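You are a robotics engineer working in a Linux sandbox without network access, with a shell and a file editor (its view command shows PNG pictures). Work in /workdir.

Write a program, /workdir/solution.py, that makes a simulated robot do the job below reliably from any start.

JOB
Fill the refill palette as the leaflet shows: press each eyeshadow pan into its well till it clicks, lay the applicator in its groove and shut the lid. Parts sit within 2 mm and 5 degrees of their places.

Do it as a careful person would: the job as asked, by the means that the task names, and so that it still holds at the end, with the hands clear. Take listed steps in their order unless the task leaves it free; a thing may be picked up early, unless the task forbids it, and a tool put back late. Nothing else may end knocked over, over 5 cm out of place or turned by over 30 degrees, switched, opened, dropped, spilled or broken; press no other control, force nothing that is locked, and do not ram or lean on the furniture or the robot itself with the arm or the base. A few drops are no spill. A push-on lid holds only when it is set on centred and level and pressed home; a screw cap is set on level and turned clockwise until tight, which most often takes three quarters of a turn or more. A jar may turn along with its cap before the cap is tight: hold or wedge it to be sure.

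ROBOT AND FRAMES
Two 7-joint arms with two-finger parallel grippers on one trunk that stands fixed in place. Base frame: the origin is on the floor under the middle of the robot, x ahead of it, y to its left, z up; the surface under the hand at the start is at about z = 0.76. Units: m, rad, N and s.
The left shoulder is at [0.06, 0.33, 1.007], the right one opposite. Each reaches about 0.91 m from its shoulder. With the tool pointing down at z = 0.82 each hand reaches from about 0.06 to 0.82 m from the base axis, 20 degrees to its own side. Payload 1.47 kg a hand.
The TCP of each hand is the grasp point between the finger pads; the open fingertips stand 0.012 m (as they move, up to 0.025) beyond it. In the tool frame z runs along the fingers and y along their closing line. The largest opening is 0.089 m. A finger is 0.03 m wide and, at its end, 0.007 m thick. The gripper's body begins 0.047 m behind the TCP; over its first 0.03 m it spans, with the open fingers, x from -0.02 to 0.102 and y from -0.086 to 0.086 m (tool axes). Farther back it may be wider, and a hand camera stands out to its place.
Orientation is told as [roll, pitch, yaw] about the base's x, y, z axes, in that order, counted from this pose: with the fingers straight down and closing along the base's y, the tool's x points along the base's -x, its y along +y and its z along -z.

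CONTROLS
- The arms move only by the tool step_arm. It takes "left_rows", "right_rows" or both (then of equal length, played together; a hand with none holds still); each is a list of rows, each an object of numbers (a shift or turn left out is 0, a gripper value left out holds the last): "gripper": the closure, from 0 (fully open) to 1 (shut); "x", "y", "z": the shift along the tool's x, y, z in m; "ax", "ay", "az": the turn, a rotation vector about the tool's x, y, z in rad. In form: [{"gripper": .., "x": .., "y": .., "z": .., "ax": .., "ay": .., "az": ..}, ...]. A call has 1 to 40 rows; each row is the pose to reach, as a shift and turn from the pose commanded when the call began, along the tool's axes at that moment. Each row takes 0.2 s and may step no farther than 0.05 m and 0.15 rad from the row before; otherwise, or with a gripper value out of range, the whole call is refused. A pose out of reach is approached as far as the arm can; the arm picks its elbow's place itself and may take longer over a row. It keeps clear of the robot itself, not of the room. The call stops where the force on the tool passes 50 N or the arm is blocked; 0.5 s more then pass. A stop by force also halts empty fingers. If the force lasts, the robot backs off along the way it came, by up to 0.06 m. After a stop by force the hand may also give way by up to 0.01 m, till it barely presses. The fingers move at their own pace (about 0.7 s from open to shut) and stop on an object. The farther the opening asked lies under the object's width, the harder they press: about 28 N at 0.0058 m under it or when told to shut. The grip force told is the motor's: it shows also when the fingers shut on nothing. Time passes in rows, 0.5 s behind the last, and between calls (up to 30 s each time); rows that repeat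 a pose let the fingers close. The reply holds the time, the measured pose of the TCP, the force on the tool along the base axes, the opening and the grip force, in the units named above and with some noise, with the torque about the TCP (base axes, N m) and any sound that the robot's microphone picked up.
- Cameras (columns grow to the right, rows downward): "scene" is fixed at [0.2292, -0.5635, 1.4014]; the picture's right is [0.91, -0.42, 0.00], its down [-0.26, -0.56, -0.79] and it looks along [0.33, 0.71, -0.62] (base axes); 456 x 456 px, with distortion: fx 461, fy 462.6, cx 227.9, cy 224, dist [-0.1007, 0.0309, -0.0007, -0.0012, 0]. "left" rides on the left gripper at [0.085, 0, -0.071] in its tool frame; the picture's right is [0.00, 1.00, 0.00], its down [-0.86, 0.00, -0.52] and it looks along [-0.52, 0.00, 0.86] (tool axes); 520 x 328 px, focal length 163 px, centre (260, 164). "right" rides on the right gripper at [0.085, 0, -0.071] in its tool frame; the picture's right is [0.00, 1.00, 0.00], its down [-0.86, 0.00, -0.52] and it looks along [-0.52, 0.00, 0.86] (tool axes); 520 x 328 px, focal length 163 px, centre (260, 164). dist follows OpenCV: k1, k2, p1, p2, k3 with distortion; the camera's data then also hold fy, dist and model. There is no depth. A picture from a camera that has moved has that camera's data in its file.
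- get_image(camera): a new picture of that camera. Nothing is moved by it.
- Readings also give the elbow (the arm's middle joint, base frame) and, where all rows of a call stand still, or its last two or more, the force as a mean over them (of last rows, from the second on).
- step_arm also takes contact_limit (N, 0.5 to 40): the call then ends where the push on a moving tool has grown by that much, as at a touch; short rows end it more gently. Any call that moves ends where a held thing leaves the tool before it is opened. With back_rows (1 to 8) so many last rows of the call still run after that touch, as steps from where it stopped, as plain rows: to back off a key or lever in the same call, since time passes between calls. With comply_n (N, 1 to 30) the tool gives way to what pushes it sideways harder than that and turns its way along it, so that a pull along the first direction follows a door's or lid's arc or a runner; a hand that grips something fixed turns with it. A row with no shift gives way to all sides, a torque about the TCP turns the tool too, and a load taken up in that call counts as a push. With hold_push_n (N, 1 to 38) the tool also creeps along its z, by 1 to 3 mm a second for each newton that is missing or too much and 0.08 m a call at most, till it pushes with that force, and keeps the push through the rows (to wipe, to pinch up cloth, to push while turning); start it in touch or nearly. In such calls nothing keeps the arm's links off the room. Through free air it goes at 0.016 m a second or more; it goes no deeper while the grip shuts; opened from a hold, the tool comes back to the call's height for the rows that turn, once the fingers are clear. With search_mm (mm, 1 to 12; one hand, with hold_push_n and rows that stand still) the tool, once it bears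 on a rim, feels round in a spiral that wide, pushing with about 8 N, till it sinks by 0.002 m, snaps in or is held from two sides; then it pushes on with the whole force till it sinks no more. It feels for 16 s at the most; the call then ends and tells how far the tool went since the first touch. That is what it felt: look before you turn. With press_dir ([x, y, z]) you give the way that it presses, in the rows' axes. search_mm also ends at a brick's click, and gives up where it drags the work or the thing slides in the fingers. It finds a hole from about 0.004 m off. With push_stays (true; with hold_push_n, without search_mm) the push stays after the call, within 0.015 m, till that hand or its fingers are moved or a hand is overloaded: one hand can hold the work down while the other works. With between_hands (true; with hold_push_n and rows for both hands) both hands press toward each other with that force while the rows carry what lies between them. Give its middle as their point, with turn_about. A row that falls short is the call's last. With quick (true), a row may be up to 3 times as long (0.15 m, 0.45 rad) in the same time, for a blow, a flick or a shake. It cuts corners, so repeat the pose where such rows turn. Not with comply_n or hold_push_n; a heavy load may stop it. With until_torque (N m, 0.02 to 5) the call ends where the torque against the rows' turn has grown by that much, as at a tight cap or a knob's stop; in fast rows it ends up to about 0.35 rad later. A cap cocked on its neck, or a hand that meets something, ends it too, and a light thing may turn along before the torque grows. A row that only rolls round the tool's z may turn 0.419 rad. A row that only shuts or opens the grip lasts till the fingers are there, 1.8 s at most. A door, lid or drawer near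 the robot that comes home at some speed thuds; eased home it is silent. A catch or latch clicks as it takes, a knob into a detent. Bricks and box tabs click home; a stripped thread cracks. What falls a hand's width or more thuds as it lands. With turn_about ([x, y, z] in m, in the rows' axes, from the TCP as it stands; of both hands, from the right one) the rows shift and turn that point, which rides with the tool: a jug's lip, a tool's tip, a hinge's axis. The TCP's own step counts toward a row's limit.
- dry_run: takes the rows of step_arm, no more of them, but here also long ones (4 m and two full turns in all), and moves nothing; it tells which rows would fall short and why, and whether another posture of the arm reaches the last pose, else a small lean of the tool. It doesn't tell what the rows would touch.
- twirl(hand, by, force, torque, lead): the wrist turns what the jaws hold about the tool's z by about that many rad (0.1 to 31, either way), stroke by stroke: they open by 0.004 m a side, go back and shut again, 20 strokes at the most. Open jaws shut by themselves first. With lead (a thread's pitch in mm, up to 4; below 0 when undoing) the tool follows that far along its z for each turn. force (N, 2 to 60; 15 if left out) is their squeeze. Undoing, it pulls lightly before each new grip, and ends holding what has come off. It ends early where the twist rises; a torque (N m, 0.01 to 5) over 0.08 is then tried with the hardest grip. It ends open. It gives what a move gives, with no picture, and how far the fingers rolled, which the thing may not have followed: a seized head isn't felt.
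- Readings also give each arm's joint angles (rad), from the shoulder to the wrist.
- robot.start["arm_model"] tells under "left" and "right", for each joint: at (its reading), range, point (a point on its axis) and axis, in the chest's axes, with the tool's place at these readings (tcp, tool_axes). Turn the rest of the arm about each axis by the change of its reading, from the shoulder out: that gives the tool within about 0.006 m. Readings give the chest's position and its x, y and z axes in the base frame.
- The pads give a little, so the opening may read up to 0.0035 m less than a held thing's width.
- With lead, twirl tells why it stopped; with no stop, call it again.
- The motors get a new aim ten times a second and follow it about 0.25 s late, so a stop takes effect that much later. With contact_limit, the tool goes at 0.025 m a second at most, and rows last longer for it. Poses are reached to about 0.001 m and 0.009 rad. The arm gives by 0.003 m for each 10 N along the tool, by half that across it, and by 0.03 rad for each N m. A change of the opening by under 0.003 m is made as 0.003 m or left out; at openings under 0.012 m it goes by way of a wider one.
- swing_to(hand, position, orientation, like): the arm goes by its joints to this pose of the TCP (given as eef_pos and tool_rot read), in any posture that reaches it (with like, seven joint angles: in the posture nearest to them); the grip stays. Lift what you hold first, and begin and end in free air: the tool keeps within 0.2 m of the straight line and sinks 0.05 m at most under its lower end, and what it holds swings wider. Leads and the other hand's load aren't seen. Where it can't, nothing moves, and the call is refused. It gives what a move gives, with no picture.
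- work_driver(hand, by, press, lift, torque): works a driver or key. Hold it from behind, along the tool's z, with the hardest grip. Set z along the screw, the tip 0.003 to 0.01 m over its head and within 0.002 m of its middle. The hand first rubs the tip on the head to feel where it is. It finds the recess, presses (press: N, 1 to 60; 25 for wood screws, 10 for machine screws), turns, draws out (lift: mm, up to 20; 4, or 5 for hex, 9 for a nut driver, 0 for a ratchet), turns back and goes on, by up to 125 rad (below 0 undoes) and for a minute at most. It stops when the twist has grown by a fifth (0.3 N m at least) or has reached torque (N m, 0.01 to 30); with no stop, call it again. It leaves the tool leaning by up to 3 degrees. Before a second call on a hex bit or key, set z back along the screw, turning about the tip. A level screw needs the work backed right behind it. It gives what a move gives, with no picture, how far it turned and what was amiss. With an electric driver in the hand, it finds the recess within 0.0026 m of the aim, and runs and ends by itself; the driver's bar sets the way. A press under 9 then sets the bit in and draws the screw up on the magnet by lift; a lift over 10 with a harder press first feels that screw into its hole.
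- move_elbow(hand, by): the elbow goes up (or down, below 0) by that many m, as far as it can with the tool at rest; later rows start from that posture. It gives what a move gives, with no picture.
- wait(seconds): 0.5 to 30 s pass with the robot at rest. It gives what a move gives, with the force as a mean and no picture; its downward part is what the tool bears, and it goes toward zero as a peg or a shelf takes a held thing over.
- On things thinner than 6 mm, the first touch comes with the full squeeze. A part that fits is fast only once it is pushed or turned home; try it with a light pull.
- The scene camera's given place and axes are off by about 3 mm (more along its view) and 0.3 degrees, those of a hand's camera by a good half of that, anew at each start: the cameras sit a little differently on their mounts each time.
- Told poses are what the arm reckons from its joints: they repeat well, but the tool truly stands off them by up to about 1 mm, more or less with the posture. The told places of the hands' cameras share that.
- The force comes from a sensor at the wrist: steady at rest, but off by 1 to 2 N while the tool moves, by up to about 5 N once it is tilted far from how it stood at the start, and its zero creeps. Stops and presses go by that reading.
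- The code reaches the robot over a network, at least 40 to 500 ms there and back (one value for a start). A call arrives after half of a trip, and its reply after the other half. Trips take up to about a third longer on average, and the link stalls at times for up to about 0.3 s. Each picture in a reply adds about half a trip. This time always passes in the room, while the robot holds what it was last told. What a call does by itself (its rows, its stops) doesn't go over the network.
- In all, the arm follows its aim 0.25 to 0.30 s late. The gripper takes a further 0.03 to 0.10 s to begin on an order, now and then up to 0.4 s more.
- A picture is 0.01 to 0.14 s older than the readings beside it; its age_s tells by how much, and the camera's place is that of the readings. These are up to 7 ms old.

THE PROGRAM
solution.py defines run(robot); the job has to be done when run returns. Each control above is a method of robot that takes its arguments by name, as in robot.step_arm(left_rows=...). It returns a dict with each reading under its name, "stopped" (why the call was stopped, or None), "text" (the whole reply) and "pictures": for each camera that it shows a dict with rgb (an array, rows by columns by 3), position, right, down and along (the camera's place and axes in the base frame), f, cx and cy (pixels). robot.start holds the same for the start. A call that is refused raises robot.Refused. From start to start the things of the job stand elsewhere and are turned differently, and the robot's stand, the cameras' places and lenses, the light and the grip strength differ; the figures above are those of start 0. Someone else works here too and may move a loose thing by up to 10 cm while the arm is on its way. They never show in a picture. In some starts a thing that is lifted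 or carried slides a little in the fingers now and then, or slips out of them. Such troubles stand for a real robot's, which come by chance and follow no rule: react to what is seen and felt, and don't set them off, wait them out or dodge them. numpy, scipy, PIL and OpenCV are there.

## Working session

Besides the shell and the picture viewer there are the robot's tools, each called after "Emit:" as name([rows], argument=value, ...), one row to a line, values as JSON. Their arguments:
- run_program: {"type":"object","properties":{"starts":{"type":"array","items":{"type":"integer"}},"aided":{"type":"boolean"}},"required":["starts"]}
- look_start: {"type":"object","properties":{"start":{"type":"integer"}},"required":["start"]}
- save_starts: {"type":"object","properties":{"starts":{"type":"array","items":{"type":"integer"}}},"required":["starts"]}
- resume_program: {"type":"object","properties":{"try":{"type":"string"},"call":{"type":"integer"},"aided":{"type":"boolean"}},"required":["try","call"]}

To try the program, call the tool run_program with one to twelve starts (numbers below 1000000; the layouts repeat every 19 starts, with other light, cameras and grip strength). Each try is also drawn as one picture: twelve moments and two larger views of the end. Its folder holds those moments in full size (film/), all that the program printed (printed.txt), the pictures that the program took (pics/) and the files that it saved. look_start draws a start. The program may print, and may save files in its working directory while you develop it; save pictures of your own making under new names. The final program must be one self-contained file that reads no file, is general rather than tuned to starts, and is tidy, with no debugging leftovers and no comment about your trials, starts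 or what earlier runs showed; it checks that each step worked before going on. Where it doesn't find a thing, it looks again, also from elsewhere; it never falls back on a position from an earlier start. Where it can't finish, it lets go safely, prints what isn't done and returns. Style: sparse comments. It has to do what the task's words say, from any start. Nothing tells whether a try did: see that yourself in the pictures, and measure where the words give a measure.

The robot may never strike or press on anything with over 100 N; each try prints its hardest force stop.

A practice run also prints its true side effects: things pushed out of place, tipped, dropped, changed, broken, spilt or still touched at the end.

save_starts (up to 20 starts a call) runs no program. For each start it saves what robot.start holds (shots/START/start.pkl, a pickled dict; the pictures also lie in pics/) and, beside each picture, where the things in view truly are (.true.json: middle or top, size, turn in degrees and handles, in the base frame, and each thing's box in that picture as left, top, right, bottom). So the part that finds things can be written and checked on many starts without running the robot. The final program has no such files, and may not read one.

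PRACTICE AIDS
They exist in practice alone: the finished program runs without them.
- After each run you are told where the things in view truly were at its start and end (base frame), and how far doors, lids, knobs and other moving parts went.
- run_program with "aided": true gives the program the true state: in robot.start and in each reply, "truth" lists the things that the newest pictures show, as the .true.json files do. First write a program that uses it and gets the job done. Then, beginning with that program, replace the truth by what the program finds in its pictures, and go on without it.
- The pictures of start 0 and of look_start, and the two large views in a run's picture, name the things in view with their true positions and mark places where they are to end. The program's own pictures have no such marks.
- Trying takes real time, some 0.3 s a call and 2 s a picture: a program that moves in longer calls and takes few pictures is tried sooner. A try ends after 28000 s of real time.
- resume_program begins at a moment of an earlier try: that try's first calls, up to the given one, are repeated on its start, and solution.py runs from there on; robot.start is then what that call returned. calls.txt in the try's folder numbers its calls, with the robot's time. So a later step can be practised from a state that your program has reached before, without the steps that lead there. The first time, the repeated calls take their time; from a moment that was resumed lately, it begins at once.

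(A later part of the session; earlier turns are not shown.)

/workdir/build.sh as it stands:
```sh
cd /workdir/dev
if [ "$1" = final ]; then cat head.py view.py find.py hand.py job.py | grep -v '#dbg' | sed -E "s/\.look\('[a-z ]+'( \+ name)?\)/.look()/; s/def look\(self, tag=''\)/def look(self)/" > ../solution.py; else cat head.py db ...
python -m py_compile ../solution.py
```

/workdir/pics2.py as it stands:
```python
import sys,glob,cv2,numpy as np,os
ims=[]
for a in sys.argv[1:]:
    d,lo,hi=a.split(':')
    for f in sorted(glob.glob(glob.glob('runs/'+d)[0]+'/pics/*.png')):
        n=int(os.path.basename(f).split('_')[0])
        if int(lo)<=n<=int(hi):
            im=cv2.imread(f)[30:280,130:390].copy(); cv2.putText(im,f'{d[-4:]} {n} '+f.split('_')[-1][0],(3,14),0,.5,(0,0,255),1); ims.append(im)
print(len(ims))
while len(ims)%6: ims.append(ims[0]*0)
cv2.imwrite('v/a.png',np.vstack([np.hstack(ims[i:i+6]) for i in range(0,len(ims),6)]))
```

View /workdir/v/a.png

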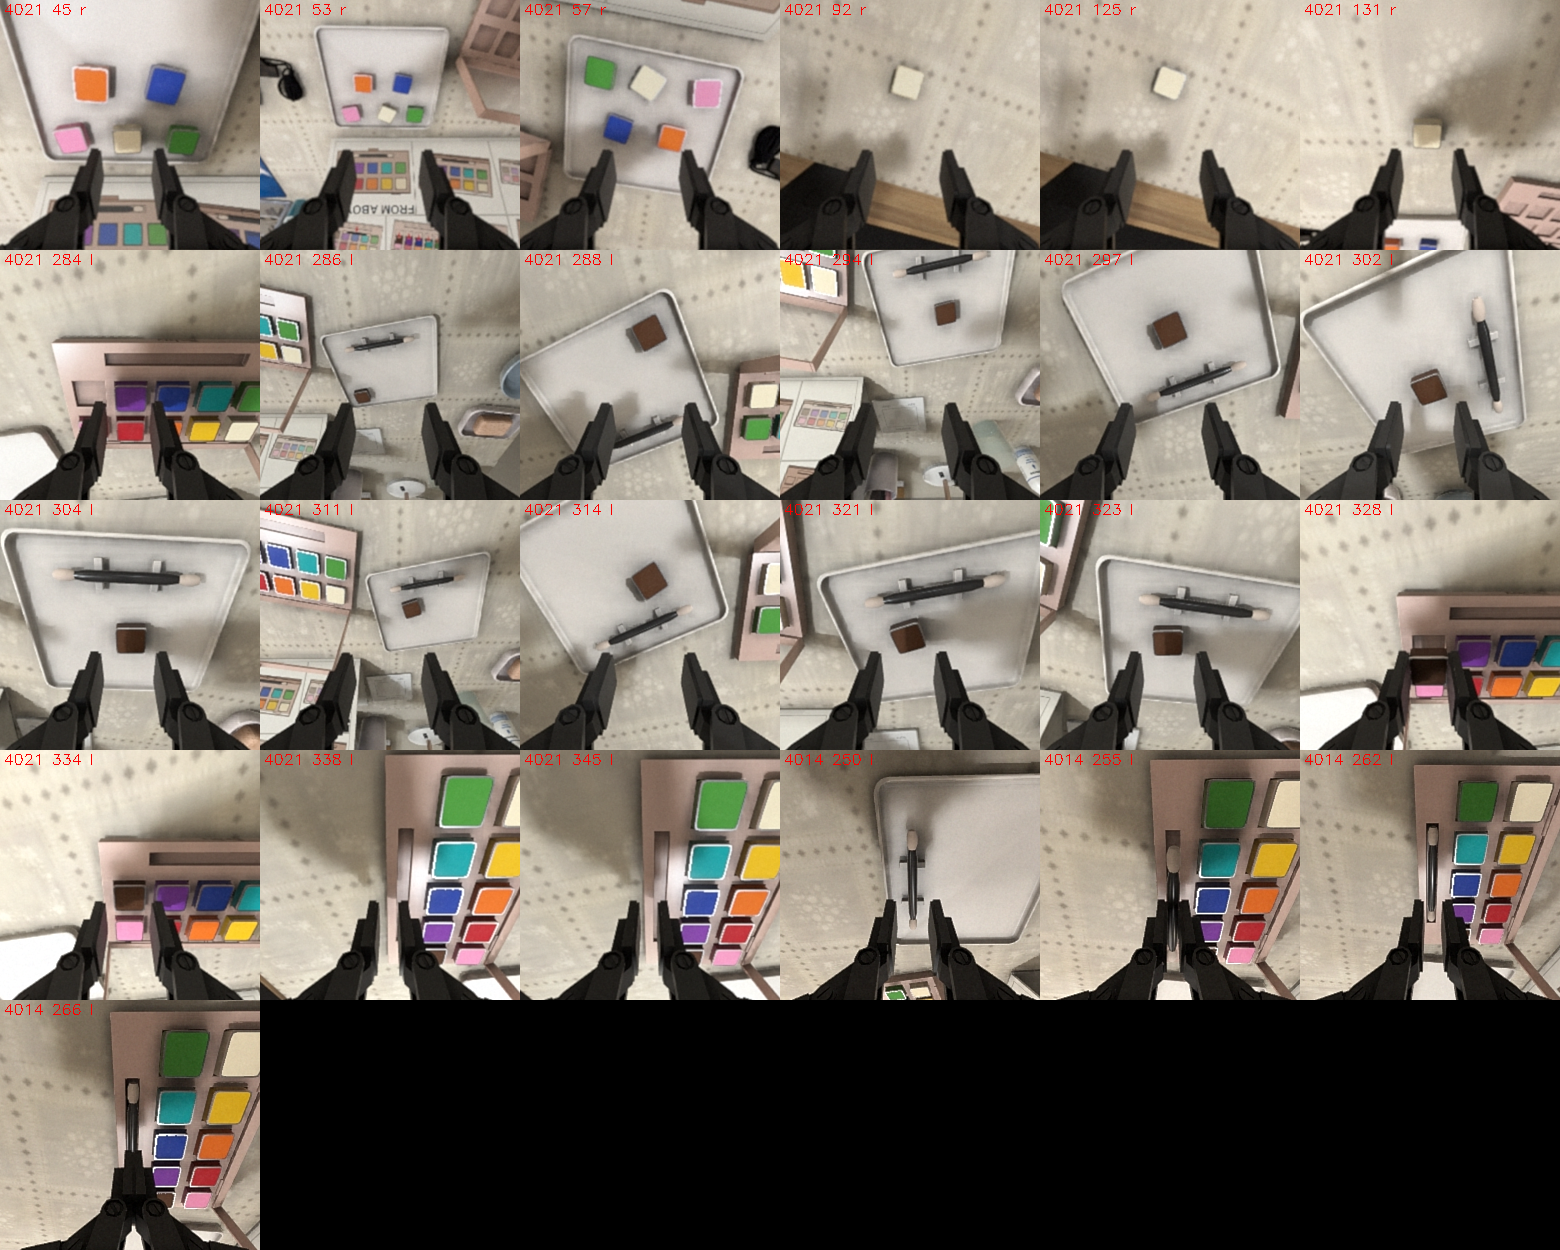

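Emit:
run_program(starts=[4025,4026,4027,4028,4029,4030,4031,5001,5002,5003,5004,5005])

```text
start 4025: the program ran to its end; ended at 1534 s after 506 calls; force stops 0; side effects: none; picture: runs/050_start4025/film.png
truly, at the start (base frame, m): refill palette middle [0.566, -0.022, 0.765], turned -172.0 degrees; eyeshadow applicator middle [0.578, 0.205, 0.775], turned -62.0 degrees; cream eyeshadow pan middle [0.654, -0.232, 0.77], turned -85.0 degrees; yellow eyeshadow pan middle [0.605, 0.253, 0.77], turned -52.0 degrees; orange eyeshadow pan middle [0.6, -0.264, 0.77], turned -92.0 degrees; red eyeshadow pan middle [0.641, 0.301, 0.77], turned -73.0 degrees; pink eyeshadow pan middle [0.655, -0.287, 0.77], turned -78.0 degrees; green eyeshadow pan middle [0.652, -0.177, 0.77], turned -92.0 degrees; teal eyeshadow pan middle [0.667, 0.252, 0.77], turned -66.0 degrees; blue eyeshadow pan middle [0.599, -0.204, 0.77], turned -99.0 degrees; purple eyeshadow pan middle [0.633, 0.2, 0.77], turned -73.0 degrees; brown eyeshadow pan middle [0.692, 0.203, 0.77], turned -59.0 degrees; refill palette lid middle [0.577, -0.101, 0.823], turned to 105.0 degrees (shut 0.0, open 105.0); right refill tray middle [0.606, -0.234, 0.765], turned -89.0 degrees; stopwatch lanyard middle [0.583, -0.389, 0.763]; whistle middle [0.589, -0.416, 0.769], turned -100.0 degrees
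truly, at the end (base frame, m): refill palette middle [0.568, -0.023, 0.765], turned -172.0 degrees; eyeshadow applicator middle [0.564, 0.019, 0.77], turned -172.0 degrees; cream eyeshadow pan middle [0.645, -0.045, 0.773], turned -172.0 degrees; yellow eyeshadow pan middle [0.609, -0.05, 0.773], turned 98.0 degrees; orange eyeshadow pan middle [0.572, -0.055, 0.773], turned -173.0 degrees; red eyeshadow pan middle [0.535, -0.06, 0.773], turned -83.0 degrees; pink eyeshadow pan middle [0.499, -0.065, 0.773], turned -82.0 degrees; green eyeshadow pan middle [0.64, -0.005, 0.773], turned 97.0 degrees; teal eyeshadow pan middle [0.603, -0.01, 0.773], turned -83.0 degrees; blue eyeshadow pan middle [0.567, -0.015, 0.773], turned 97.0 degrees; purple eyeshadow pan middle [0.53, -0.02, 0.773], turned -83.0 degrees; brown eyeshadow pan middle [0.493, -0.025, 0.773], turned -83.0 degrees; stopwatch lanyard middle [0.574, -0.46, 0.762]; stopwatch lanyard middle [0.578, -0.452, 0.763]; stopwatch lanyard middle [0.583, -0.389, 0.763]; whistle middle [0.589, -0.416, 0.769], turned -100.0 degrees
truly, parts that move: refill palette lid turns from 0 (shut) to 105 (open) degrees: 105 at the start, -0 to 105 on the way, -0 at the end
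All pans and the applicator are in, and the lid is shut.

start 4026: the program ran to its end; ended at 498 s after 192 calls; force stops 0; side effects: none; picture: runs/050_start4026/film.png
truly, at the start (base frame, m): refill palette middle [0.55, 0.063, 0.765], turned -158.0 degrees; eyeshadow applicator middle [0.525, 0.264, 0.775], turned -76.0 degrees; cream eyeshadow pan middle [0.606, -0.141, 0.77], turned -89.0 degrees; yellow eyeshadow pan middle [0.563, 0.304, 0.77], turned -65.0 degrees; orange eyeshadow pan middle [0.55, -0.169, 0.77], turned -96.0 degrees; red eyeshadow pan middle [0.609, 0.341, 0.77], turned -86.0 degrees; pink eyeshadow pan middle [0.603, -0.196, 0.77], turned -82.0 degrees; green eyeshadow pan middle [0.608, -0.086, 0.77], turned -96.0 degrees; teal eyeshadow pan middle [0.622, 0.288, 0.77], turned -79.0 degrees; blue eyeshadow pan middle [0.553, -0.109, 0.77], turned -103.0 degrees; purple eyeshadow pan middle [0.577, 0.246, 0.77], turned -86.0 degrees; brown eyeshadow pan middle [0.636, 0.235, 0.77], turned -72.0 degrees; right refill tray middle [0.558, -0.139, 0.765], turned -93.0 degrees; refill palette lid middle [0.58, -0.011, 0.823], turned to 105.0 degrees (shut 0.0, open 105.0); stopwatch lanyard middle [0.533, -0.339, 0.763]; knotted lanyard hank middle [0.568, -0.332, 0.767], turned -98.0 degrees
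truly, at the end (base frame, m): refill palette middle [0.552, 0.064, 0.765], turned -159.0 degrees; eyeshadow applicator middle [0.537, 0.104, 0.77], turned -159.0 degrees; cream eyeshadow pan middle [0.633, 0.061, 0.773], turned -159.0 degrees; yellow eyeshadow pan middle [0.598, 0.048, 0.773], turned -69.0 degrees; orange eyeshadow pan middle [0.563, 0.034, 0.773], turned -159.0 degrees; red eyeshadow pan middle [0.529, 0.021, 0.773], turned -69.0 degrees; pink eyeshadow pan middle [0.494, 0.008, 0.773], turned -69.0 degrees; green eyeshadow pan middle [0.618, 0.098, 0.773], turned 112.0 degrees; teal eyeshadow pan middle [0.584, 0.085, 0.773], turned -69.0 degrees; blue eyeshadow pan middle [0.549, 0.072, 0.773], turned 111.0 degrees; purple eyeshadow pan middle [0.515, 0.058, 0.773], turned -69.0 degrees; brown eyeshadow pan middle [0.48, 0.045, 0.773], turned -69.0 degrees; stopwatch lanyard middle [0.524, -0.41, 0.762]; stopwatch lanyard middle [0.529, -0.402, 0.763]; whistle middle [0.539, -0.366, 0.769], turned -100.0 degrees; stopwatch lanyard middle [0.533, -0.339, 0.763]
truly, parts that move: refill palette lid turns from 0 (shut) to 105 (open) degrees: 105 at the start, -0 to 105 on the way, -0 at the end
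All pans and the applicator are in, and the lid is shut.

start 4027: the program ran to its end; ended at 472 s after 210 calls; force stops 0; side effects: none; picture: runs/050_start4027/film.png
truly, at the start (base frame, m): refill palette middle [0.513, 0.053, 0.765], turned -161.0 degrees; eyeshadow applicator middle [0.531, 0.266, 0.775], turned -93.0 degrees; cream eyeshadow pan middle [0.597, -0.182, 0.77], turned -92.0 degrees; yellow eyeshadow pan middle [0.578, 0.293, 0.77], turned -83.0 degrees; orange eyeshadow pan middle [0.541, -0.207, 0.77], turned -99.0 degrees; red eyeshadow pan middle [0.633, 0.315, 0.77], turned -104.0 degrees; pink eyeshadow pan middle [0.592, -0.237, 0.77], turned -85.0 degrees; green eyeshadow pan middle [0.603, -0.128, 0.77], turned -99.0 degrees; teal eyeshadow pan middle [0.63, 0.26, 0.77], turned -97.0 degrees; blue eyeshadow pan middle [0.546, -0.147, 0.77], turned -106.0 degrees; purple eyeshadow pan middle [0.575, 0.233, 0.77], turned -104.0 degrees; brown eyeshadow pan middle [0.627, 0.205, 0.77], turned -90.0 degrees; refill palette lid middle [0.539, -0.023, 0.823], turned to 105.0 degrees (shut 0.0, open 105.0); right refill tray middle [0.549, -0.178, 0.765], turned -96.0 degrees; stopwatch lanyard middle [0.533, -0.339, 0.763]; left refill tray middle [0.582, 0.263, 0.765], turned -93.0 degrees
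truly, at the end (base frame, m): refill palette middle [0.522, 0.056, 0.765], turned -161.0 degrees; eyeshadow applicator middle [0.509, 0.095, 0.77], turned -161.0 degrees; cream eyeshadow pan middle [0.603, 0.05, 0.773], turned -71.0 degrees; yellow eyeshadow pan middle [0.568, 0.038, 0.773], turned -71.0 degrees; orange eyeshadow pan middle [0.533, 0.026, 0.773], turned -71.0 degrees; red eyeshadow pan middle [0.498, 0.013, 0.773], turned -161.0 degrees; pink eyeshadow pan middle [0.463, 0.001, 0.773], turned -71.0 degrees; green eyeshadow pan middle [0.589, 0.088, 0.773], turned -161.0 degrees; teal eyeshadow pan middle [0.555, 0.076, 0.773], turned -71.0 degrees; blue eyeshadow pan middle [0.52, 0.063, 0.773], turned 19.0 degrees; purple eyeshadow pan middle [0.485, 0.051, 0.773], turned -161.0 degrees; brown eyeshadow pan middle [0.45, 0.039, 0.773], turned 109.0 degrees; stopwatch lanyard middle [0.524, -0.41, 0.762]; stopwatch lanyard middle [0.529, -0.402, 0.763]; whistle middle [0.539, -0.365, 0.769], turned -100.0 degrees; stopwatch lanyard middle [0.533, -0.339, 0.763]
truly, parts that move: refill palette lid turns from 0 (shut) to 105 (open) degrees: 105 at the start, -0 to 105 on the way, -0 at the end
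All pans and the applicator are in, and the lid is shut.

start 4028: the program ran to its end; ended at 459 s after 196 calls; force stops 0; side effects: none; picture: runs/050_start4028/film.png
truly, at the start (base frame, m): refill palette middle [0.513, 0.096, 0.765], turned 158.0 degrees; eyeshadow applicator middle [0.535, 0.297, 0.775], turned -72.0 degrees; cream eyeshadow pan middle [0.615, -0.147, 0.77], turned -89.0 degrees; yellow eyeshadow pan middle [0.569, 0.34, 0.77], turned -61.0 degrees; orange eyeshadow pan middle [0.56, -0.175, 0.77], turned -96.0 degrees; red eyeshadow pan middle [0.613, 0.381, 0.77], turned -82.0 degrees; pink eyeshadow pan middle [0.613, -0.202, 0.77], turned -82.0 degrees; green eyeshadow pan middle [0.617, -0.092, 0.77], turned -96.0 degrees; teal eyeshadow pan middle [0.63, 0.328, 0.77], turned -75.0 degrees; blue eyeshadow pan middle [0.562, -0.115, 0.77], turned -103.0 degrees; purple eyeshadow pan middle [0.588, 0.283, 0.77], turned -82.0 degrees; brown eyeshadow pan middle [0.647, 0.276, 0.77], turned -68.0 degrees; knotted lanyard hank middle [0.568, -0.282, 0.767], turned -98.0 degrees; stopwatch lanyard middle [0.533, -0.289, 0.763]; stopwatch lanyard middle [0.537, -0.293, 0.762]; whistle middle [0.539, -0.316, 0.769], turned -100.0 degrees
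truly, at the end (base frame, m): refill palette middle [0.512, 0.094, 0.765], turned 158.0 degrees; eyeshadow applicator middle [0.527, 0.134, 0.77], turned -22.0 degrees; cream eyeshadow pan middle [0.569, 0.037, 0.773], turned -112.0 degrees; yellow eyeshadow pan middle [0.534, 0.051, 0.773], turned -112.0 degrees; orange eyeshadow pan middle [0.5, 0.065, 0.773], turned -22.0 degrees; red eyeshadow pan middle [0.466, 0.079, 0.773], turned -112.0 degrees; pink eyeshadow pan middle [0.431, 0.092, 0.773], turned -112.0 degrees; green eyeshadow pan middle [0.584, 0.074, 0.773], turned 158.0 degrees; teal eyeshadow pan middle [0.549, 0.088, 0.773], turned -112.0 degrees; blue eyeshadow pan middle [0.515, 0.102, 0.773], turned 68.0 degrees; purple eyeshadow pan middle [0.481, 0.116, 0.773], turned -112.0 degrees; brown eyeshadow pan middle [0.446, 0.129, 0.773], turned -112.0 degrees; stopwatch lanyard middle [0.524, -0.36, 0.762]; stopwatch lanyard middle [0.529, -0.352, 0.763]; whistle middle [0.539, -0.316, 0.769], turned -100.0 degrees; stopwatch middle [0.572, -0.367, 0.769], turned -94.0 degrees
truly, parts that move: refill palette lid turns from 0 (shut) to 105 (open) degrees: 105 at the start, -0 to 105 on the way, -0 at the end
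All pans and the applicator are in, and the lid is shut.

start 4029: the program ran to its end; ended at 398 s after 187 calls; force stops 0; side effects: none; picture: runs/050_start4029/film.png
truly, at the start (base frame, m): refill palette middle [0.558, 0.039, 0.765], turned 103.0 degrees; eyeshadow applicator middle [0.584, 0.262, 0.775], turned -86.0 degrees; cream eyeshadow pan middle [0.648, -0.189, 0.77], turned -86.0 degrees; yellow eyeshadow pan middle [0.627, 0.296, 0.77], turned -75.0 degrees; orange eyeshadow pan middle [0.594, -0.219, 0.77], turned -93.0 degrees; red eyeshadow pan middle [0.679, 0.325, 0.77], turned -96.0 degrees; pink eyeshadow pan middle [0.648, -0.244, 0.77], turned -79.0 degrees; green eyeshadow pan middle [0.648, -0.134, 0.77], turned -93.0 degrees; teal eyeshadow pan middle [0.683, 0.27, 0.77], turned -89.0 degrees; blue eyeshadow pan middle [0.594, -0.159, 0.77], turned -100.0 degrees; purple eyeshadow pan middle [0.632, 0.236, 0.77], turned -96.0 degrees; brown eyeshadow pan middle [0.688, 0.215, 0.77], turned -82.0 degrees; refill palette lid middle [0.48, 0.021, 0.823], turned to 105.0 degrees (shut 0.0, open 105.0); right refill tray middle [0.6, -0.189, 0.765], turned -90.0 degrees; left refill tray middle [0.636, 0.266, 0.765], turned -86.0 degrees; stopwatch lanyard middle [0.583, -0.339, 0.763]
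truly, at the end (base frame, m): refill palette middle [0.56, 0.033, 0.765], turned 102.0 degrees; eyeshadow applicator middle [0.601, 0.043, 0.77], turned -78.0 degrees; cream eyeshadow pan middle [0.544, -0.046, 0.773], turned 12.0 degrees; yellow eyeshadow pan middle [0.536, -0.01, 0.773], turned -78.0 degrees; orange eyeshadow pan middle [0.528, 0.026, 0.773], turned -78.0 degrees; red eyeshadow pan middle [0.521, 0.062, 0.773], turned -168.0 degrees; pink eyeshadow pan middle [0.513, 0.099, 0.773], turned 12.0 degrees; green eyeshadow pan middle [0.583, -0.038, 0.773], turned -167.0 degrees; teal eyeshadow pan middle [0.575, -0.001, 0.773], turned -78.0 degrees; blue eyeshadow pan middle [0.568, 0.035, 0.773], turned -78.0 degrees; purple eyeshadow pan middle [0.56, 0.071, 0.773], turned -78.0 degrees; brown eyeshadow pan middle [0.552, 0.107, 0.773], turned -78.0 degrees; stopwatch lanyard middle [0.574, -0.41, 0.762]; stopwatch lanyard middle [0.579, -0.402, 0.763]; whistle middle [0.589, -0.366, 0.769], turned -100.0 degrees; stopwatch lanyard middle [0.583, -0.339, 0.763]
truly, parts that move: refill palette lid turns from 0 (shut) to 105 (open) degrees: 105 at the start, -0 to 105 on the way, -0 at the end
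All pans and the applicator are in, and the lid is shut.

start 4030: the program ran to its end; ended at 465 s after 203 calls; force stops 0; side effects: none; picture: runs/050_start4030/film.png
truly, at the start (base frame, m): refill palette middle [0.519, 0.044, 0.765], turned 37.0 degrees; eyeshadow applicator middle [0.521, 0.269, 0.775], turned -95.0 degrees; cream eyeshadow pan middle [0.602, -0.181, 0.77], turned -82.0 degrees; yellow eyeshadow pan middle [0.569, 0.294, 0.77], turned -85.0 degrees; orange eyeshadow pan middle [0.551, -0.216, 0.77], turned -89.0 degrees; red eyeshadow pan middle [0.625, 0.314, 0.77], turned -106.0 degrees; pink eyeshadow pan middle [0.607, -0.236, 0.77], turned -75.0 degrees; green eyeshadow pan middle [0.597, -0.127, 0.77], turned -89.0 degrees; teal eyeshadow pan middle [0.62, 0.259, 0.77], turned -99.0 degrees; blue eyeshadow pan middle [0.546, -0.156, 0.77], turned -96.0 degrees; purple eyeshadow pan middle [0.564, 0.234, 0.77], turned -106.0 degrees; brown eyeshadow pan middle [0.615, 0.205, 0.77], turned -92.0 degrees; refill palette lid middle [0.472, 0.108, 0.823], turned to 105.0 degrees (shut 0.0, open 105.0); right refill tray middle [0.554, -0.186, 0.765], turned -85.0 degrees; stopwatch lanyard middle [0.533, -0.339, 0.763]; stopwatch lanyard middle [0.537, -0.343, 0.762]
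truly, at the end (base frame, m): refill palette middle [0.508, 0.049, 0.765], turned 37.0 degrees; eyeshadow applicator middle [0.533, 0.016, 0.77], turned 37.0 degrees; cream eyeshadow pan middle [0.429, 0.031, 0.773], turned -53.0 degrees; yellow eyeshadow pan middle [0.459, 0.053, 0.773], turned -143.0 degrees; orange eyeshadow pan middle [0.489, 0.075, 0.773], turned -53.0 degrees; red eyeshadow pan middle [0.518, 0.097, 0.773], turned -143.0 degrees; pink eyeshadow pan middle [0.548, 0.119, 0.773], turned -53.0 degrees; green eyeshadow pan middle [0.453, -0.001, 0.773], turned -53.0 degrees; teal eyeshadow pan middle [0.483, 0.021, 0.773], turned -143.0 degrees; blue eyeshadow pan middle [0.513, 0.043, 0.773], turned -53.0 degrees; purple eyeshadow pan middle [0.542, 0.065, 0.773], turned 127.0 degrees; brown eyeshadow pan middle [0.572, 0.087, 0.773], turned -143.0 degrees; stopwatch lanyard middle [0.524, -0.41, 0.762]; stopwatch lanyard middle [0.529, -0.402, 0.763]; whistle middle [0.539, -0.366, 0.769], turned -100.0 degrees; stopwatch middle [0.572, -0.417, 0.769], turned -94.0 degrees
truly, parts that move: refill palette lid turns from 0 (shut) to 105 (open) degrees: 105 at the start, -0 to 105 on the way, -0 at the end
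All pans and the applicator are in, and the lid is shut.

start 4031: the program ran to its end; ended at 484 s after 216 calls; force stops 0; side effects: none; picture: runs/050_start4031/film.png
truly, at the start (base frame, m): refill palette middle [0.63, -0.064, 0.765], turned -89.0 degrees; eyeshadow applicator middle [0.575, 0.185, 0.775], turned -98.0 degrees; cream eyeshadow pan middle [0.659, -0.278, 0.77], turned -88.0 degrees; yellow eyeshadow pan middle [0.625, 0.208, 0.77], turned -88.0 degrees; orange eyeshadow pan middle [0.605, -0.307, 0.77], turned -95.0 degrees; red eyeshadow pan middle [0.682, 0.225, 0.77], turned -109.0 degrees; pink eyeshadow pan middle [0.658, -0.333, 0.77], turned -81.0 degrees; green eyeshadow pan middle [0.66, -0.223, 0.77], turned -95.0 degrees; teal eyeshadow pan middle [0.674, 0.171, 0.77], turned -102.0 degrees; blue eyeshadow pan middle [0.606, -0.247, 0.77], turned -102.0 degrees; purple eyeshadow pan middle [0.616, 0.149, 0.77], turned -109.0 degrees; brown eyeshadow pan middle [0.666, 0.116, 0.77], turned -95.0 degrees; left refill tray middle [0.627, 0.178, 0.765], turned -98.0 degrees; right refill tray middle [0.611, -0.277, 0.765], turned -91.0 degrees; refill palette lid middle [0.71, -0.064, 0.823], turned to 105.0 degrees (shut 0.0, open 105.0); stopwatch lanyard middle [0.583, -0.439, 0.763]
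truly, at the end (base frame, m): refill palette middle [0.599, -0.054, 0.765], turned -89.0 degrees; eyeshadow applicator middle [0.557, -0.054, 0.77], turned -89.0 degrees; cream eyeshadow pan middle [0.63, 0.021, 0.773], turned 0.0 degrees; yellow eyeshadow pan middle [0.631, -0.016, 0.773], turned -89.0 degrees; orange eyeshadow pan middle [0.631, -0.053, 0.773], turned 1.0 degrees; red eyeshadow pan middle [0.632, -0.09, 0.773], turned -179.0 degrees; pink eyeshadow pan middle [0.632, -0.127, 0.773], turned 1.0 degrees; green eyeshadow pan middle [0.59, 0.02, 0.773], turned -179.0 degrees; teal eyeshadow pan middle [0.591, -0.017, 0.773], turned 91.0 degrees; blue eyeshadow pan middle [0.591, -0.054, 0.773], turned -89.0 degrees; purple eyeshadow pan middle [0.592, -0.091, 0.773], turned -180.0 degrees; brown eyeshadow pan middle [0.592, -0.128, 0.773], turned 1.0 degrees; stopwatch lanyard middle [0.583, -0.439, 0.763]; stopwatch lanyard middle [0.587, -0.443, 0.762]; whistle middle [0.589, -0.466, 0.769], turned -100.0 degrees; stopwatch lanyard middle [0.574, -0.51, 0.762]
truly, parts that move: refill palette lid turns from 0 (shut) to 105 (open) degrees: 105 at the start, -0 to 105 on the way, -0 at the end
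All pans and the applicator are in, and the lid is shut.

start 5001: the program ran to its end; ended at 605 s after 236 calls; force stops 0; side effects: none; picture: runs/050_start5001/film.png
truly, at the start (base frame, m): refill palette middle [0.699, 0.065, 0.765], turned -20.0 degrees; eyeshadow applicator middle [0.654, 0.277, 0.775], turned -88.0 degrees; cream eyeshadow pan middle [0.756, -0.199, 0.77], turned -85.0 degrees; yellow eyeshadow pan middle [0.699, 0.308, 0.77], turned -78.0 degrees; orange eyeshadow pan middle [0.703, -0.23, 0.77], turned -92.0 degrees; red eyeshadow pan middle [0.752, 0.335, 0.77], turned -99.0 degrees; pink eyeshadow pan middle [0.757, -0.254, 0.77], turned -78.0 degrees; green eyeshadow pan middle [0.755, -0.144, 0.77], turned -92.0 degrees; teal eyeshadow pan middle [0.754, 0.28, 0.77], turned -92.0 degrees; blue eyeshadow pan middle [0.701, -0.17, 0.77], turned -99.0 degrees; purple eyeshadow pan middle [0.701, 0.248, 0.77], turned -99.0 degrees; brown eyeshadow pan middle [0.755, 0.225, 0.77], turned -85.0 degrees; right refill tray middle [0.708, -0.2, 0.765], turned -89.0 degrees; whistle middle [0.689, -0.366, 0.769], turned -100.0 degrees; knotted lanyard hank middle [0.718, -0.332, 0.767], turned -98.0 degrees
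truly, at the end (base frame, m): refill palette middle [0.664, 0.066, 0.765], turned -21.0 degrees; eyeshadow applicator middle [0.649, 0.025, 0.77], turned 159.0 degrees; cream eyeshadow pan middle [0.606, 0.122, 0.773], turned -111.0 degrees; yellow eyeshadow pan middle [0.64, 0.109, 0.773], turned -111.0 degrees; orange eyeshadow pan middle [0.675, 0.096, 0.773], turned -111.0 degrees; red eyeshadow pan middle [0.71, 0.082, 0.773], turned -111.0 degrees; pink eyeshadow pan middle [0.744, 0.069, 0.773], turned -111.0 degrees; green eyeshadow pan middle [0.592, 0.084, 0.773], turned 159.0 degrees; teal eyeshadow pan middle [0.626, 0.071, 0.773], turned -111.0 degrees; blue eyeshadow pan middle [0.661, 0.058, 0.773], turned -111.0 degrees; purple eyeshadow pan middle [0.695, 0.045, 0.773], turned -111.0 degrees; brown eyeshadow pan middle [0.73, 0.032, 0.773], turned -111.0 degrees; stopwatch lanyard middle [0.674, -0.41, 0.762]; whistle middle [0.689, -0.366, 0.769], turned -100.0 degrees; little powder bowl middle [0.71, 0.51, 0.776], turned -90.0 degrees; stopwatch middle [0.722, -0.417, 0.769], turned -94.0 degrees
truly, parts that move: refill palette lid turns from 0 (shut) to 105 (open) degrees: 105 at the start, -0 to 105 on the way, -0 at the end
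All pans and the applicator are in, and the lid is shut.

start 5002: the program ran to its end; ended at 495 s after 210 calls; force stops 0; side effects: none; picture: runs/050_start5002/film.png
truly, at the start (base frame, m): refill palette middle [0.646, -0.014, 0.765], turned -79.0 degrees; eyeshadow applicator middle [0.641, 0.261, 0.775], turned -95.0 degrees; cream eyeshadow pan middle [0.703, -0.238, 0.77], turned -85.0 degrees; yellow eyeshadow pan middle [0.69, 0.287, 0.77], turned -84.0 degrees; orange eyeshadow pan middle [0.649, -0.269, 0.77], turned -92.0 degrees; red eyeshadow pan middle [0.746, 0.307, 0.77], turned -105.0 degrees; pink eyeshadow pan middle [0.704, -0.293, 0.77], turned -78.0 degrees; green eyeshadow pan middle [0.702, -0.183, 0.77], turned -92.0 degrees; teal eyeshadow pan middle [0.741, 0.252, 0.77], turned -98.0 degrees; blue eyeshadow pan middle [0.648, -0.209, 0.77], turned -99.0 degrees; purple eyeshadow pan middle [0.685, 0.227, 0.77], turned -105.0 degrees; brown eyeshadow pan middle [0.737, 0.198, 0.77], turned -91.0 degrees; little powder bowl middle [0.66, 0.46, 0.776], turned -90.0 degrees; right refill tray middle [0.655, -0.239, 0.765], turned -89.0 degrees; stopwatch lanyard middle [0.633, -0.389, 0.763]; knotted lanyard hank middle [0.668, -0.382, 0.767], turned -98.0 degrees
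truly, at the end (base frame, m): refill palette middle [0.614, -0.01, 0.765], turned -80.0 degrees; eyeshadow applicator middle [0.573, -0.017, 0.77], turned -79.0 degrees; cream eyeshadow pan middle [0.633, 0.069, 0.773], turned -80.0 degrees; yellow eyeshadow pan middle [0.639, 0.032, 0.773], turned -80.0 degrees; orange eyeshadow pan middle [0.646, -0.004, 0.773], turned 10.0 degrees; red eyeshadow pan middle [0.653, -0.04, 0.773], turned -170.0 degrees; pink eyeshadow pan middle [0.659, -0.077, 0.773], turned 10.0 degrees; green eyeshadow pan middle [0.593, 0.062, 0.773], turned -79.0 degrees; teal eyeshadow pan middle [0.6, 0.025, 0.773], turned -170.0 degrees; blue eyeshadow pan middle [0.607, -0.011, 0.773], turned -80.0 degrees; purple eyeshadow pan middle [0.613, -0.047, 0.773], turned 100.0 degrees; brown eyeshadow pan middle [0.62, -0.084, 0.773], turned -80.0 degrees; stopwatch lanyard middle [0.624, -0.46, 0.762]; stopwatch lanyard middle [0.628, -0.452, 0.763]; stopwatch lanyard middle [0.633, -0.389, 0.763]; whistle middle [0.639, -0.416, 0.769], turned -100.0 degrees
truly, parts that move: refill palette lid turns from 0 (shut) to 105 (open) degrees: 105 at the start, -0 to 105 on the way, -0 at the end
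All pans and the applicator are in, and the lid is shut.

start 5003: the program ran to its end; ended at 167 s after 60 calls; force stops 0; side effects: none; picture: runs/050_start5003/film.png
truly, at the start (base frame, m): refill palette middle [0.644, 0.011, 0.765], turned 176.0 degrees; eyeshadow applicator middle [0.644, 0.229, 0.775], turned -99.0 degrees; cream eyeshadow pan middle [0.696, -0.235, 0.77], turned -92.0 degrees; yellow eyeshadow pan middle [0.694, 0.251, 0.77], turned -89.0 degrees; orange eyeshadow pan middle [0.639, -0.26, 0.77], turned -99.0 degrees; red eyeshadow pan middle [0.751, 0.267, 0.77], turned -110.0 degrees; pink eyeshadow pan middle [0.691, -0.29, 0.77], turned -85.0 degrees; green eyeshadow pan middle [0.702, -0.18, 0.77], turned -99.0 degrees; teal eyeshadow pan middle [0.742, 0.212, 0.77], turned -103.0 degrees; blue eyeshadow pan middle [0.646, -0.2, 0.77], turned -106.0 degrees; purple eyeshadow pan middle [0.684, 0.192, 0.77], turned -110.0 degrees; brown eyeshadow pan middle [0.733, 0.158, 0.77], turned -96.0 degrees; refill palette lid middle [0.638, -0.069, 0.823], turned to 105.0 degrees (shut 0.0, open 105.0); right refill tray middle [0.648, -0.23, 0.765], turned -96.0 degrees; little powder bowl middle [0.66, 0.46, 0.776], turned -90.0 degrees; stopwatch lanyard middle [0.633, -0.389, 0.763]
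truly, at the end (base frame, m): refill palette middle [0.735, 0.036, 0.765], turned -148.0 degrees; cream eyeshadow pan middle [0.448, -0.199, 0.766], turned -45.0 degrees; orange eyeshadow pan middle [0.639, -0.26, 0.77], turned -99.0 degrees; pink eyeshadow pan middle [0.691, -0.29, 0.77], turned -85.0 degrees; green eyeshadow pan middle [0.702, -0.18, 0.77], turned -99.0 degrees; blue eyeshadow pan middle [0.646, -0.2, 0.77], turned -106.0 degrees; stopwatch lanyard middle [0.624, -0.46, 0.762]; stopwatch lanyard middle [0.628, -0.452, 0.763]; stopwatch lanyard middle [0.633, -0.389, 0.763]; whistle middle [0.639, -0.416, 0.769], turned -100.0 degrees; little powder bowl middle [0.66, 0.46, 0.776], turned -90.0 degrees; stopwatch middle [0.672, -0.467, 0.769], turned -94.0 degrees; knotted lanyard hank middle [0.668, -0.382, 0.767], turned -98.0 degrees; right refill tray middle [0.648, -0.23, 0.765], turned -96.0 degrees; left refill tray middle [0.699, 0.227, 0.765], turned -96.0 degrees
truly, parts that move: refill palette lid turns from 0 (shut) to 105 (open) degrees: 105 at the start, 28.6 to 105 on the way, 31.7 at the end
Stopped: the palette was not found. Not done: cream pan, yellow pan, orange pan, red pan, pink pan, green pan, teal pan, blue pan, purple pan, brown pan, applicator, lid.

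start 5004: the program ran to its end; ended at 610 s after 240 calls; force stops 0; side effects: none; picture: runs/050_start5004/film.png
truly, at the start (base frame, m): refill palette middle [0.627, -0.078, 0.765], turned 28.0 degrees; eyeshadow applicator middle [0.634, 0.159, 0.775], turned -67.0 degrees; cream eyeshadow pan middle [0.72, -0.296, 0.77], turned -85.0 degrees; yellow eyeshadow pan middle [0.665, 0.205, 0.77], turned -57.0 degrees; orange eyeshadow pan middle [0.667, -0.327, 0.77], turned -92.0 degrees; red eyeshadow pan middle [0.705, 0.248, 0.77], turned -78.0 degrees; pink eyeshadow pan middle [0.722, -0.351, 0.77], turned -78.0 degrees; green eyeshadow pan middle [0.719, -0.241, 0.77], turned -92.0 degrees; teal eyeshadow pan middle [0.727, 0.198, 0.77], turned -71.0 degrees; blue eyeshadow pan middle [0.665, -0.267, 0.77], turned -99.0 degrees; purple eyeshadow pan middle [0.688, 0.149, 0.77], turned -78.0 degrees; brown eyeshadow pan middle [0.748, 0.147, 0.77], turned -64.0 degrees; right refill tray middle [0.672, -0.297, 0.765], turned -88.0 degrees; stopwatch lanyard middle [0.633, -0.439, 0.763]; knotted lanyard hank middle [0.668, -0.432, 0.767], turned -98.0 degrees; whistle middle [0.639, -0.465, 0.769], turned -100.0 degrees
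truly, at the end (base frame, m): refill palette middle [0.576, -0.076, 0.765], turned 29.0 degrees; eyeshadow applicator middle [0.597, -0.113, 0.77], turned -150.0 degrees; cream eyeshadow pan middle [0.496, -0.084, 0.773], turned -60.0 degrees; yellow eyeshadow pan middle [0.528, -0.066, 0.773], turned -60.0 degrees; orange eyeshadow pan middle [0.56, -0.048, 0.773], turned -61.0 degrees; red eyeshadow pan middle [0.592, -0.03, 0.773], turned -61.0 degrees; pink eyeshadow pan middle [0.625, -0.012, 0.773], turned -61.0 degrees; green eyeshadow pan middle [0.515, -0.119, 0.773], turned -61.0 degrees; teal eyeshadow pan middle [0.548, -0.101, 0.773], turned -60.0 degrees; blue eyeshadow pan middle [0.58, -0.083, 0.773], turned -61.0 degrees; purple eyeshadow pan middle [0.612, -0.065, 0.773], turned -151.0 degrees; brown eyeshadow pan middle [0.644, -0.046, 0.773], turned -151.0 degrees; stopwatch lanyard middle [0.633, -0.439, 0.763]; stopwatch lanyard middle [0.637, -0.443, 0.762]; stopwatch lanyard middle [0.624, -0.51, 0.762]; whistle middle [0.639, -0.465, 0.769], turned -100.0 degrees
truly, parts that move: refill palette lid turns from 0 (shut) to 105 (open) degrees: 105 at the start, -0 to 105 on the way, -0 at the end
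All pans and the applicator are in, and the lid is shut.

start 5005: the program ran to its end; ended at 505 s after 212 calls; force stops 0; side effects: none; picture: runs/050_start5005/film.png
truly, at the start (base frame, m): refill palette middle [0.589, -0.085, 0.765], turned -166.0 degrees; eyeshadow applicator middle [0.561, 0.105, 0.775], turned -77.0 degrees; cream eyeshadow pan middle [0.668, -0.293, 0.77], turned -85.0 degrees; yellow eyeshadow pan middle [0.599, 0.145, 0.77], turned -67.0 degrees; orange eyeshadow pan middle [0.615, -0.325, 0.77], turned -92.0 degrees; red eyeshadow pan middle [0.647, 0.181, 0.77], turned -88.0 degrees; pink eyeshadow pan middle [0.67, -0.348, 0.77], turned -78.0 degrees; green eyeshadow pan middle [0.666, -0.238, 0.77], turned -92.0 degrees; teal eyeshadow pan middle [0.659, 0.127, 0.77], turned -81.0 degrees; blue eyeshadow pan middle [0.613, -0.265, 0.77], turned -99.0 degrees; purple eyeshadow pan middle [0.612, 0.086, 0.77], turned -88.0 degrees; brown eyeshadow pan middle [0.671, 0.073, 0.77], turned -74.0 degrees; refill palette lid middle [0.608, -0.163, 0.823], turned to 105.0 degrees (shut 0.0, open 105.0); right refill tray middle [0.62, -0.294, 0.765], turned -88.0 degrees; stopwatch lanyard middle [0.583, -0.489, 0.763]; stopwatch lanyard middle [0.587, -0.493, 0.762]
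truly, at the end (base frame, m): refill palette middle [0.565, -0.085, 0.765], turned -166.0 degrees; eyeshadow applicator middle [0.555, -0.045, 0.77], turned -166.0 degrees; cream eyeshadow pan middle [0.645, -0.099, 0.773], turned 104.0 degrees; yellow eyeshadow pan middle [0.609, -0.107, 0.773], turned -76.0 degrees; orange eyeshadow pan middle [0.573, -0.116, 0.773], turned -76.0 degrees; red eyeshadow pan middle [0.537, -0.125, 0.773], turned -76.0 degrees; pink eyeshadow pan middle [0.501, -0.134, 0.773], turned -166.0 degrees; green eyeshadow pan middle [0.635, -0.06, 0.773], turned 104.0 degrees; teal eyeshadow pan middle [0.599, -0.069, 0.773], turned -76.0 degrees; blue eyeshadow pan middle [0.563, -0.077, 0.773], turned -166.0 degrees; purple eyeshadow pan middle [0.527, -0.086, 0.773], turned -76.0 degrees; brown eyeshadow pan middle [0.491, -0.095, 0.773], turned -77.0 degrees; stopwatch lanyard middle [0.583, -0.489, 0.763]; stopwatch lanyard middle [0.587, -0.493, 0.762]; whistle middle [0.589, -0.516, 0.769], turned -100.0 degrees; little powder bowl middle [0.61, 0.36, 0.776], turned -90.0 degrees
truly, parts that move: refill palette lid turns from 0 (shut) to 105 (open) degrees: 105 at the start, -0 to 105 on the way, -0 at the end
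All pans and the applicator are in, and the lid is shut.
```

```bash
cd /workdir && python pics2.py 050*5003:0:999; cat runs/050_start5003/calls.txt | awk '{printf "%s:%s:%s ",$1,$2,substr($4,1,4)}'
```

```text
20
1:2.5:step 2:6.0:step 3:7.7:swin 4:13.1:step 5:18.2:step 6:21.7:step 7:21.9:get_ 8:22.3:get_ 9:24.0:step 10:25.5:step 11:25.7:get_ 12:26.1:get_ 13:49.8:step 14:51.9:step 15:52.1:get_ 16:57.1:step 17:58.6:swin 18:62.5:step 19:62.7:get_ 20:67.5:step 21:72.0:step 22:72.2:get_ 23:79.9:step 24:81.5:step 25:81.7:get_ 26:88.2:step 27:90.7:step 28:90.9:get_ 29:92.7:step 30:94.5:step 31:95.6:step 32:98.9:step 33:100.3:step 34:101.8:step 35:102.0:get_ 36:106.8:step 37:110.8:step 38:111.0:get_ 39:112.9:step 40:114.6:step 41:116.0:step 42:124.8:step 43:127.6:step 44:127.8:get_ 45:133.3:step 46:133.6:get_ 47:136.3:step 48:136.5:get_ 49:139.6:step 50:139.8:get_ 51:143.2:step 52:143.4:get_ 53:147.5:step 54:147.7:get_ 55:149.8:step 56:155.5:step 57:159.0:step 58:160.8:step 59:162.7:step 60:167.1:step 
```

View /workdir/v/a.png

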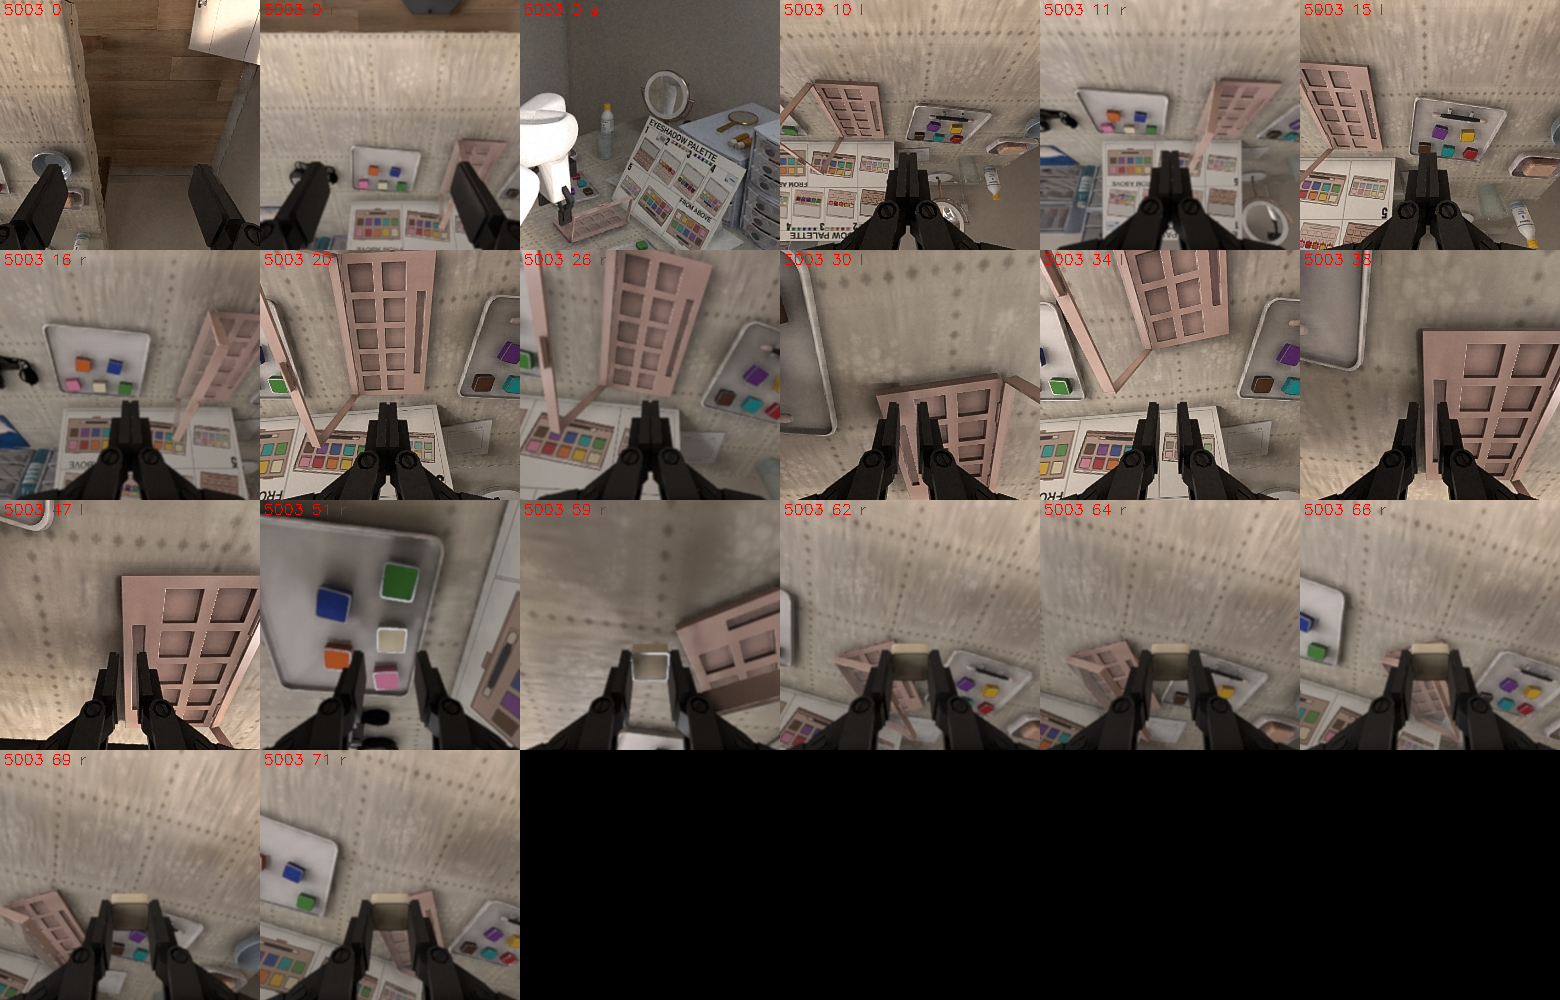

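```bash
cd /workdir && sh build.sh && python pics2.py 050*4025:0:999 | head -1; python - <<'E'
import glob,cv2,numpy as np,os
fs=sorted(glob.glob('/workdir/runs/050_start5003/film/*.png'))
print(fs)
ims=[cv2.imread(f) for f in fs[-6:]]
print(ims[0].shape)
cv2.imwrite('/workdir/v/b.png',np.vstack([np.hstack(ims[:3]),np.hstack(ims[3:])]))
E
```

```text
118
['/workdir/runs/050_start5003/film/00_0s.png', '/workdir/runs/050_start5003/film/01_13s.png', '/workdir/runs/050_start5003/film/02_24s.png', '/workdir/runs/050_start5003/film/03_50s.png', '/workdir/runs/050_start5003/film/04_63s.png', '/workdir/runs/050_start5003/film/05_80s.png', '/workdir/runs/050_start5003/film/06_94s.png', '/workdir/runs/050_start5003/film/07_107s.png', '/workdir/runs/050_start5003/film/08_125s.png', '/workdir/runs/050_start5003/film/09_133s.png', '/workdir/runs/050_start5003/film/10_156s.png', '/workdir/runs/050_start5003/film/11_167s.png']
(400, 640, 3)
```

Emit:
run_program(starts=[5003], aided=true)

```text
start 5003: the program ran to its end; ended at 516 s after 234 calls; force stops 0; side effects: none; picture: runs/051_start5003/film.png
truly, at the start (base frame, m): refill palette middle [0.644, 0.011, 0.765], turned 176.0 degrees; eyeshadow applicator middle [0.644, 0.229, 0.775], turned -99.0 degrees; cream eyeshadow pan middle [0.696, -0.235, 0.77], turned -92.0 degrees; yellow eyeshadow pan middle [0.694, 0.251, 0.77], turned -89.0 degrees; orange eyeshadow pan middle [0.639, -0.26, 0.77], turned -99.0 degrees; red eyeshadow pan middle [0.751, 0.267, 0.77], turned -110.0 degrees; pink eyeshadow pan middle [0.691, -0.29, 0.77], turned -85.0 degrees; green eyeshadow pan middle [0.702, -0.18, 0.77], turned -99.0 degrees; teal eyeshadow pan middle [0.742, 0.212, 0.77], turned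 -103.0 degrees; blue eyeshadow pan middle [0.646, -0.2, 0.77], turned -106.0 degrees; purple eyeshadow pan middle [0.684, 0.192, 0.77], turned -110.0 degrees; brown eyeshadow pan middle [0.733, 0.158, 0.77], turned -96.0 degrees; refill palette lid middle [0.638, -0.069, 0.823], turned to 105.0 degrees (shut 0.0, open 105.0); right refill tray middle [0.648, -0.23, 0.765], turned -96.0 degrees; little powder bowl middle [0.66, 0.46, 0.776], turned -90.0 degrees; stopwatch lanyard middle [0.633, -0.389, 0.763]
truly, at the end (base frame, m): refill palette middle [0.621, 0.017, 0.765], turned 174.0 degrees; eyeshadow applicator middle [0.625, 0.058, 0.77], turned 174.0 degrees; cream eyeshadow pan middle [0.691, -0.022, 0.773], turned -96.0 degrees; yellow eyeshadow pan middle [0.654, -0.018, 0.773], turned -96.0 degrees; orange eyeshadow pan middle [0.618, -0.014, 0.773], turned -96.0 degrees; red eyeshadow pan middle [0.581, -0.011, 0.773], turned 174.0 degrees; pink eyeshadow pan middle [0.544, -0.007, 0.773], turned -96.0 degrees; green eyeshadow pan middle [0.695, 0.018, 0.773], turned 174.0 degrees; teal eyeshadow pan middle [0.658, 0.022, 0.773], turned -96.0 degrees; blue eyeshadow pan middle [0.622, 0.025, 0.773], turned -6.0 degrees; purple eyeshadow pan middle [0.585, 0.029, 0.773], turned -96.0 degrees; brown eyeshadow pan middle [0.548, 0.033, 0.773], turned -96.0 degrees; stopwatch lanyard middle [0.624, -0.46, 0.762]; stopwatch lanyard middle [0.633, -0.389, 0.763]; whistle middle [0.639, -0.416, 0.769], turned -100.0 degrees; little powder bowl middle [0.66, 0.46, 0.776], turned -90.0 degrees
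truly, parts that move: refill palette lid turns from 0 (shut) to 105 (open) degrees: 105 at the start, -0 to 105 on the way, -0 at the end; stopwatch reset button slides from 0 (shut) to 2 (open) mm: -0 at the start, -0 to -0 on the way, -0 at the end
All pans and the applicator are in, and the lid is shut.
```

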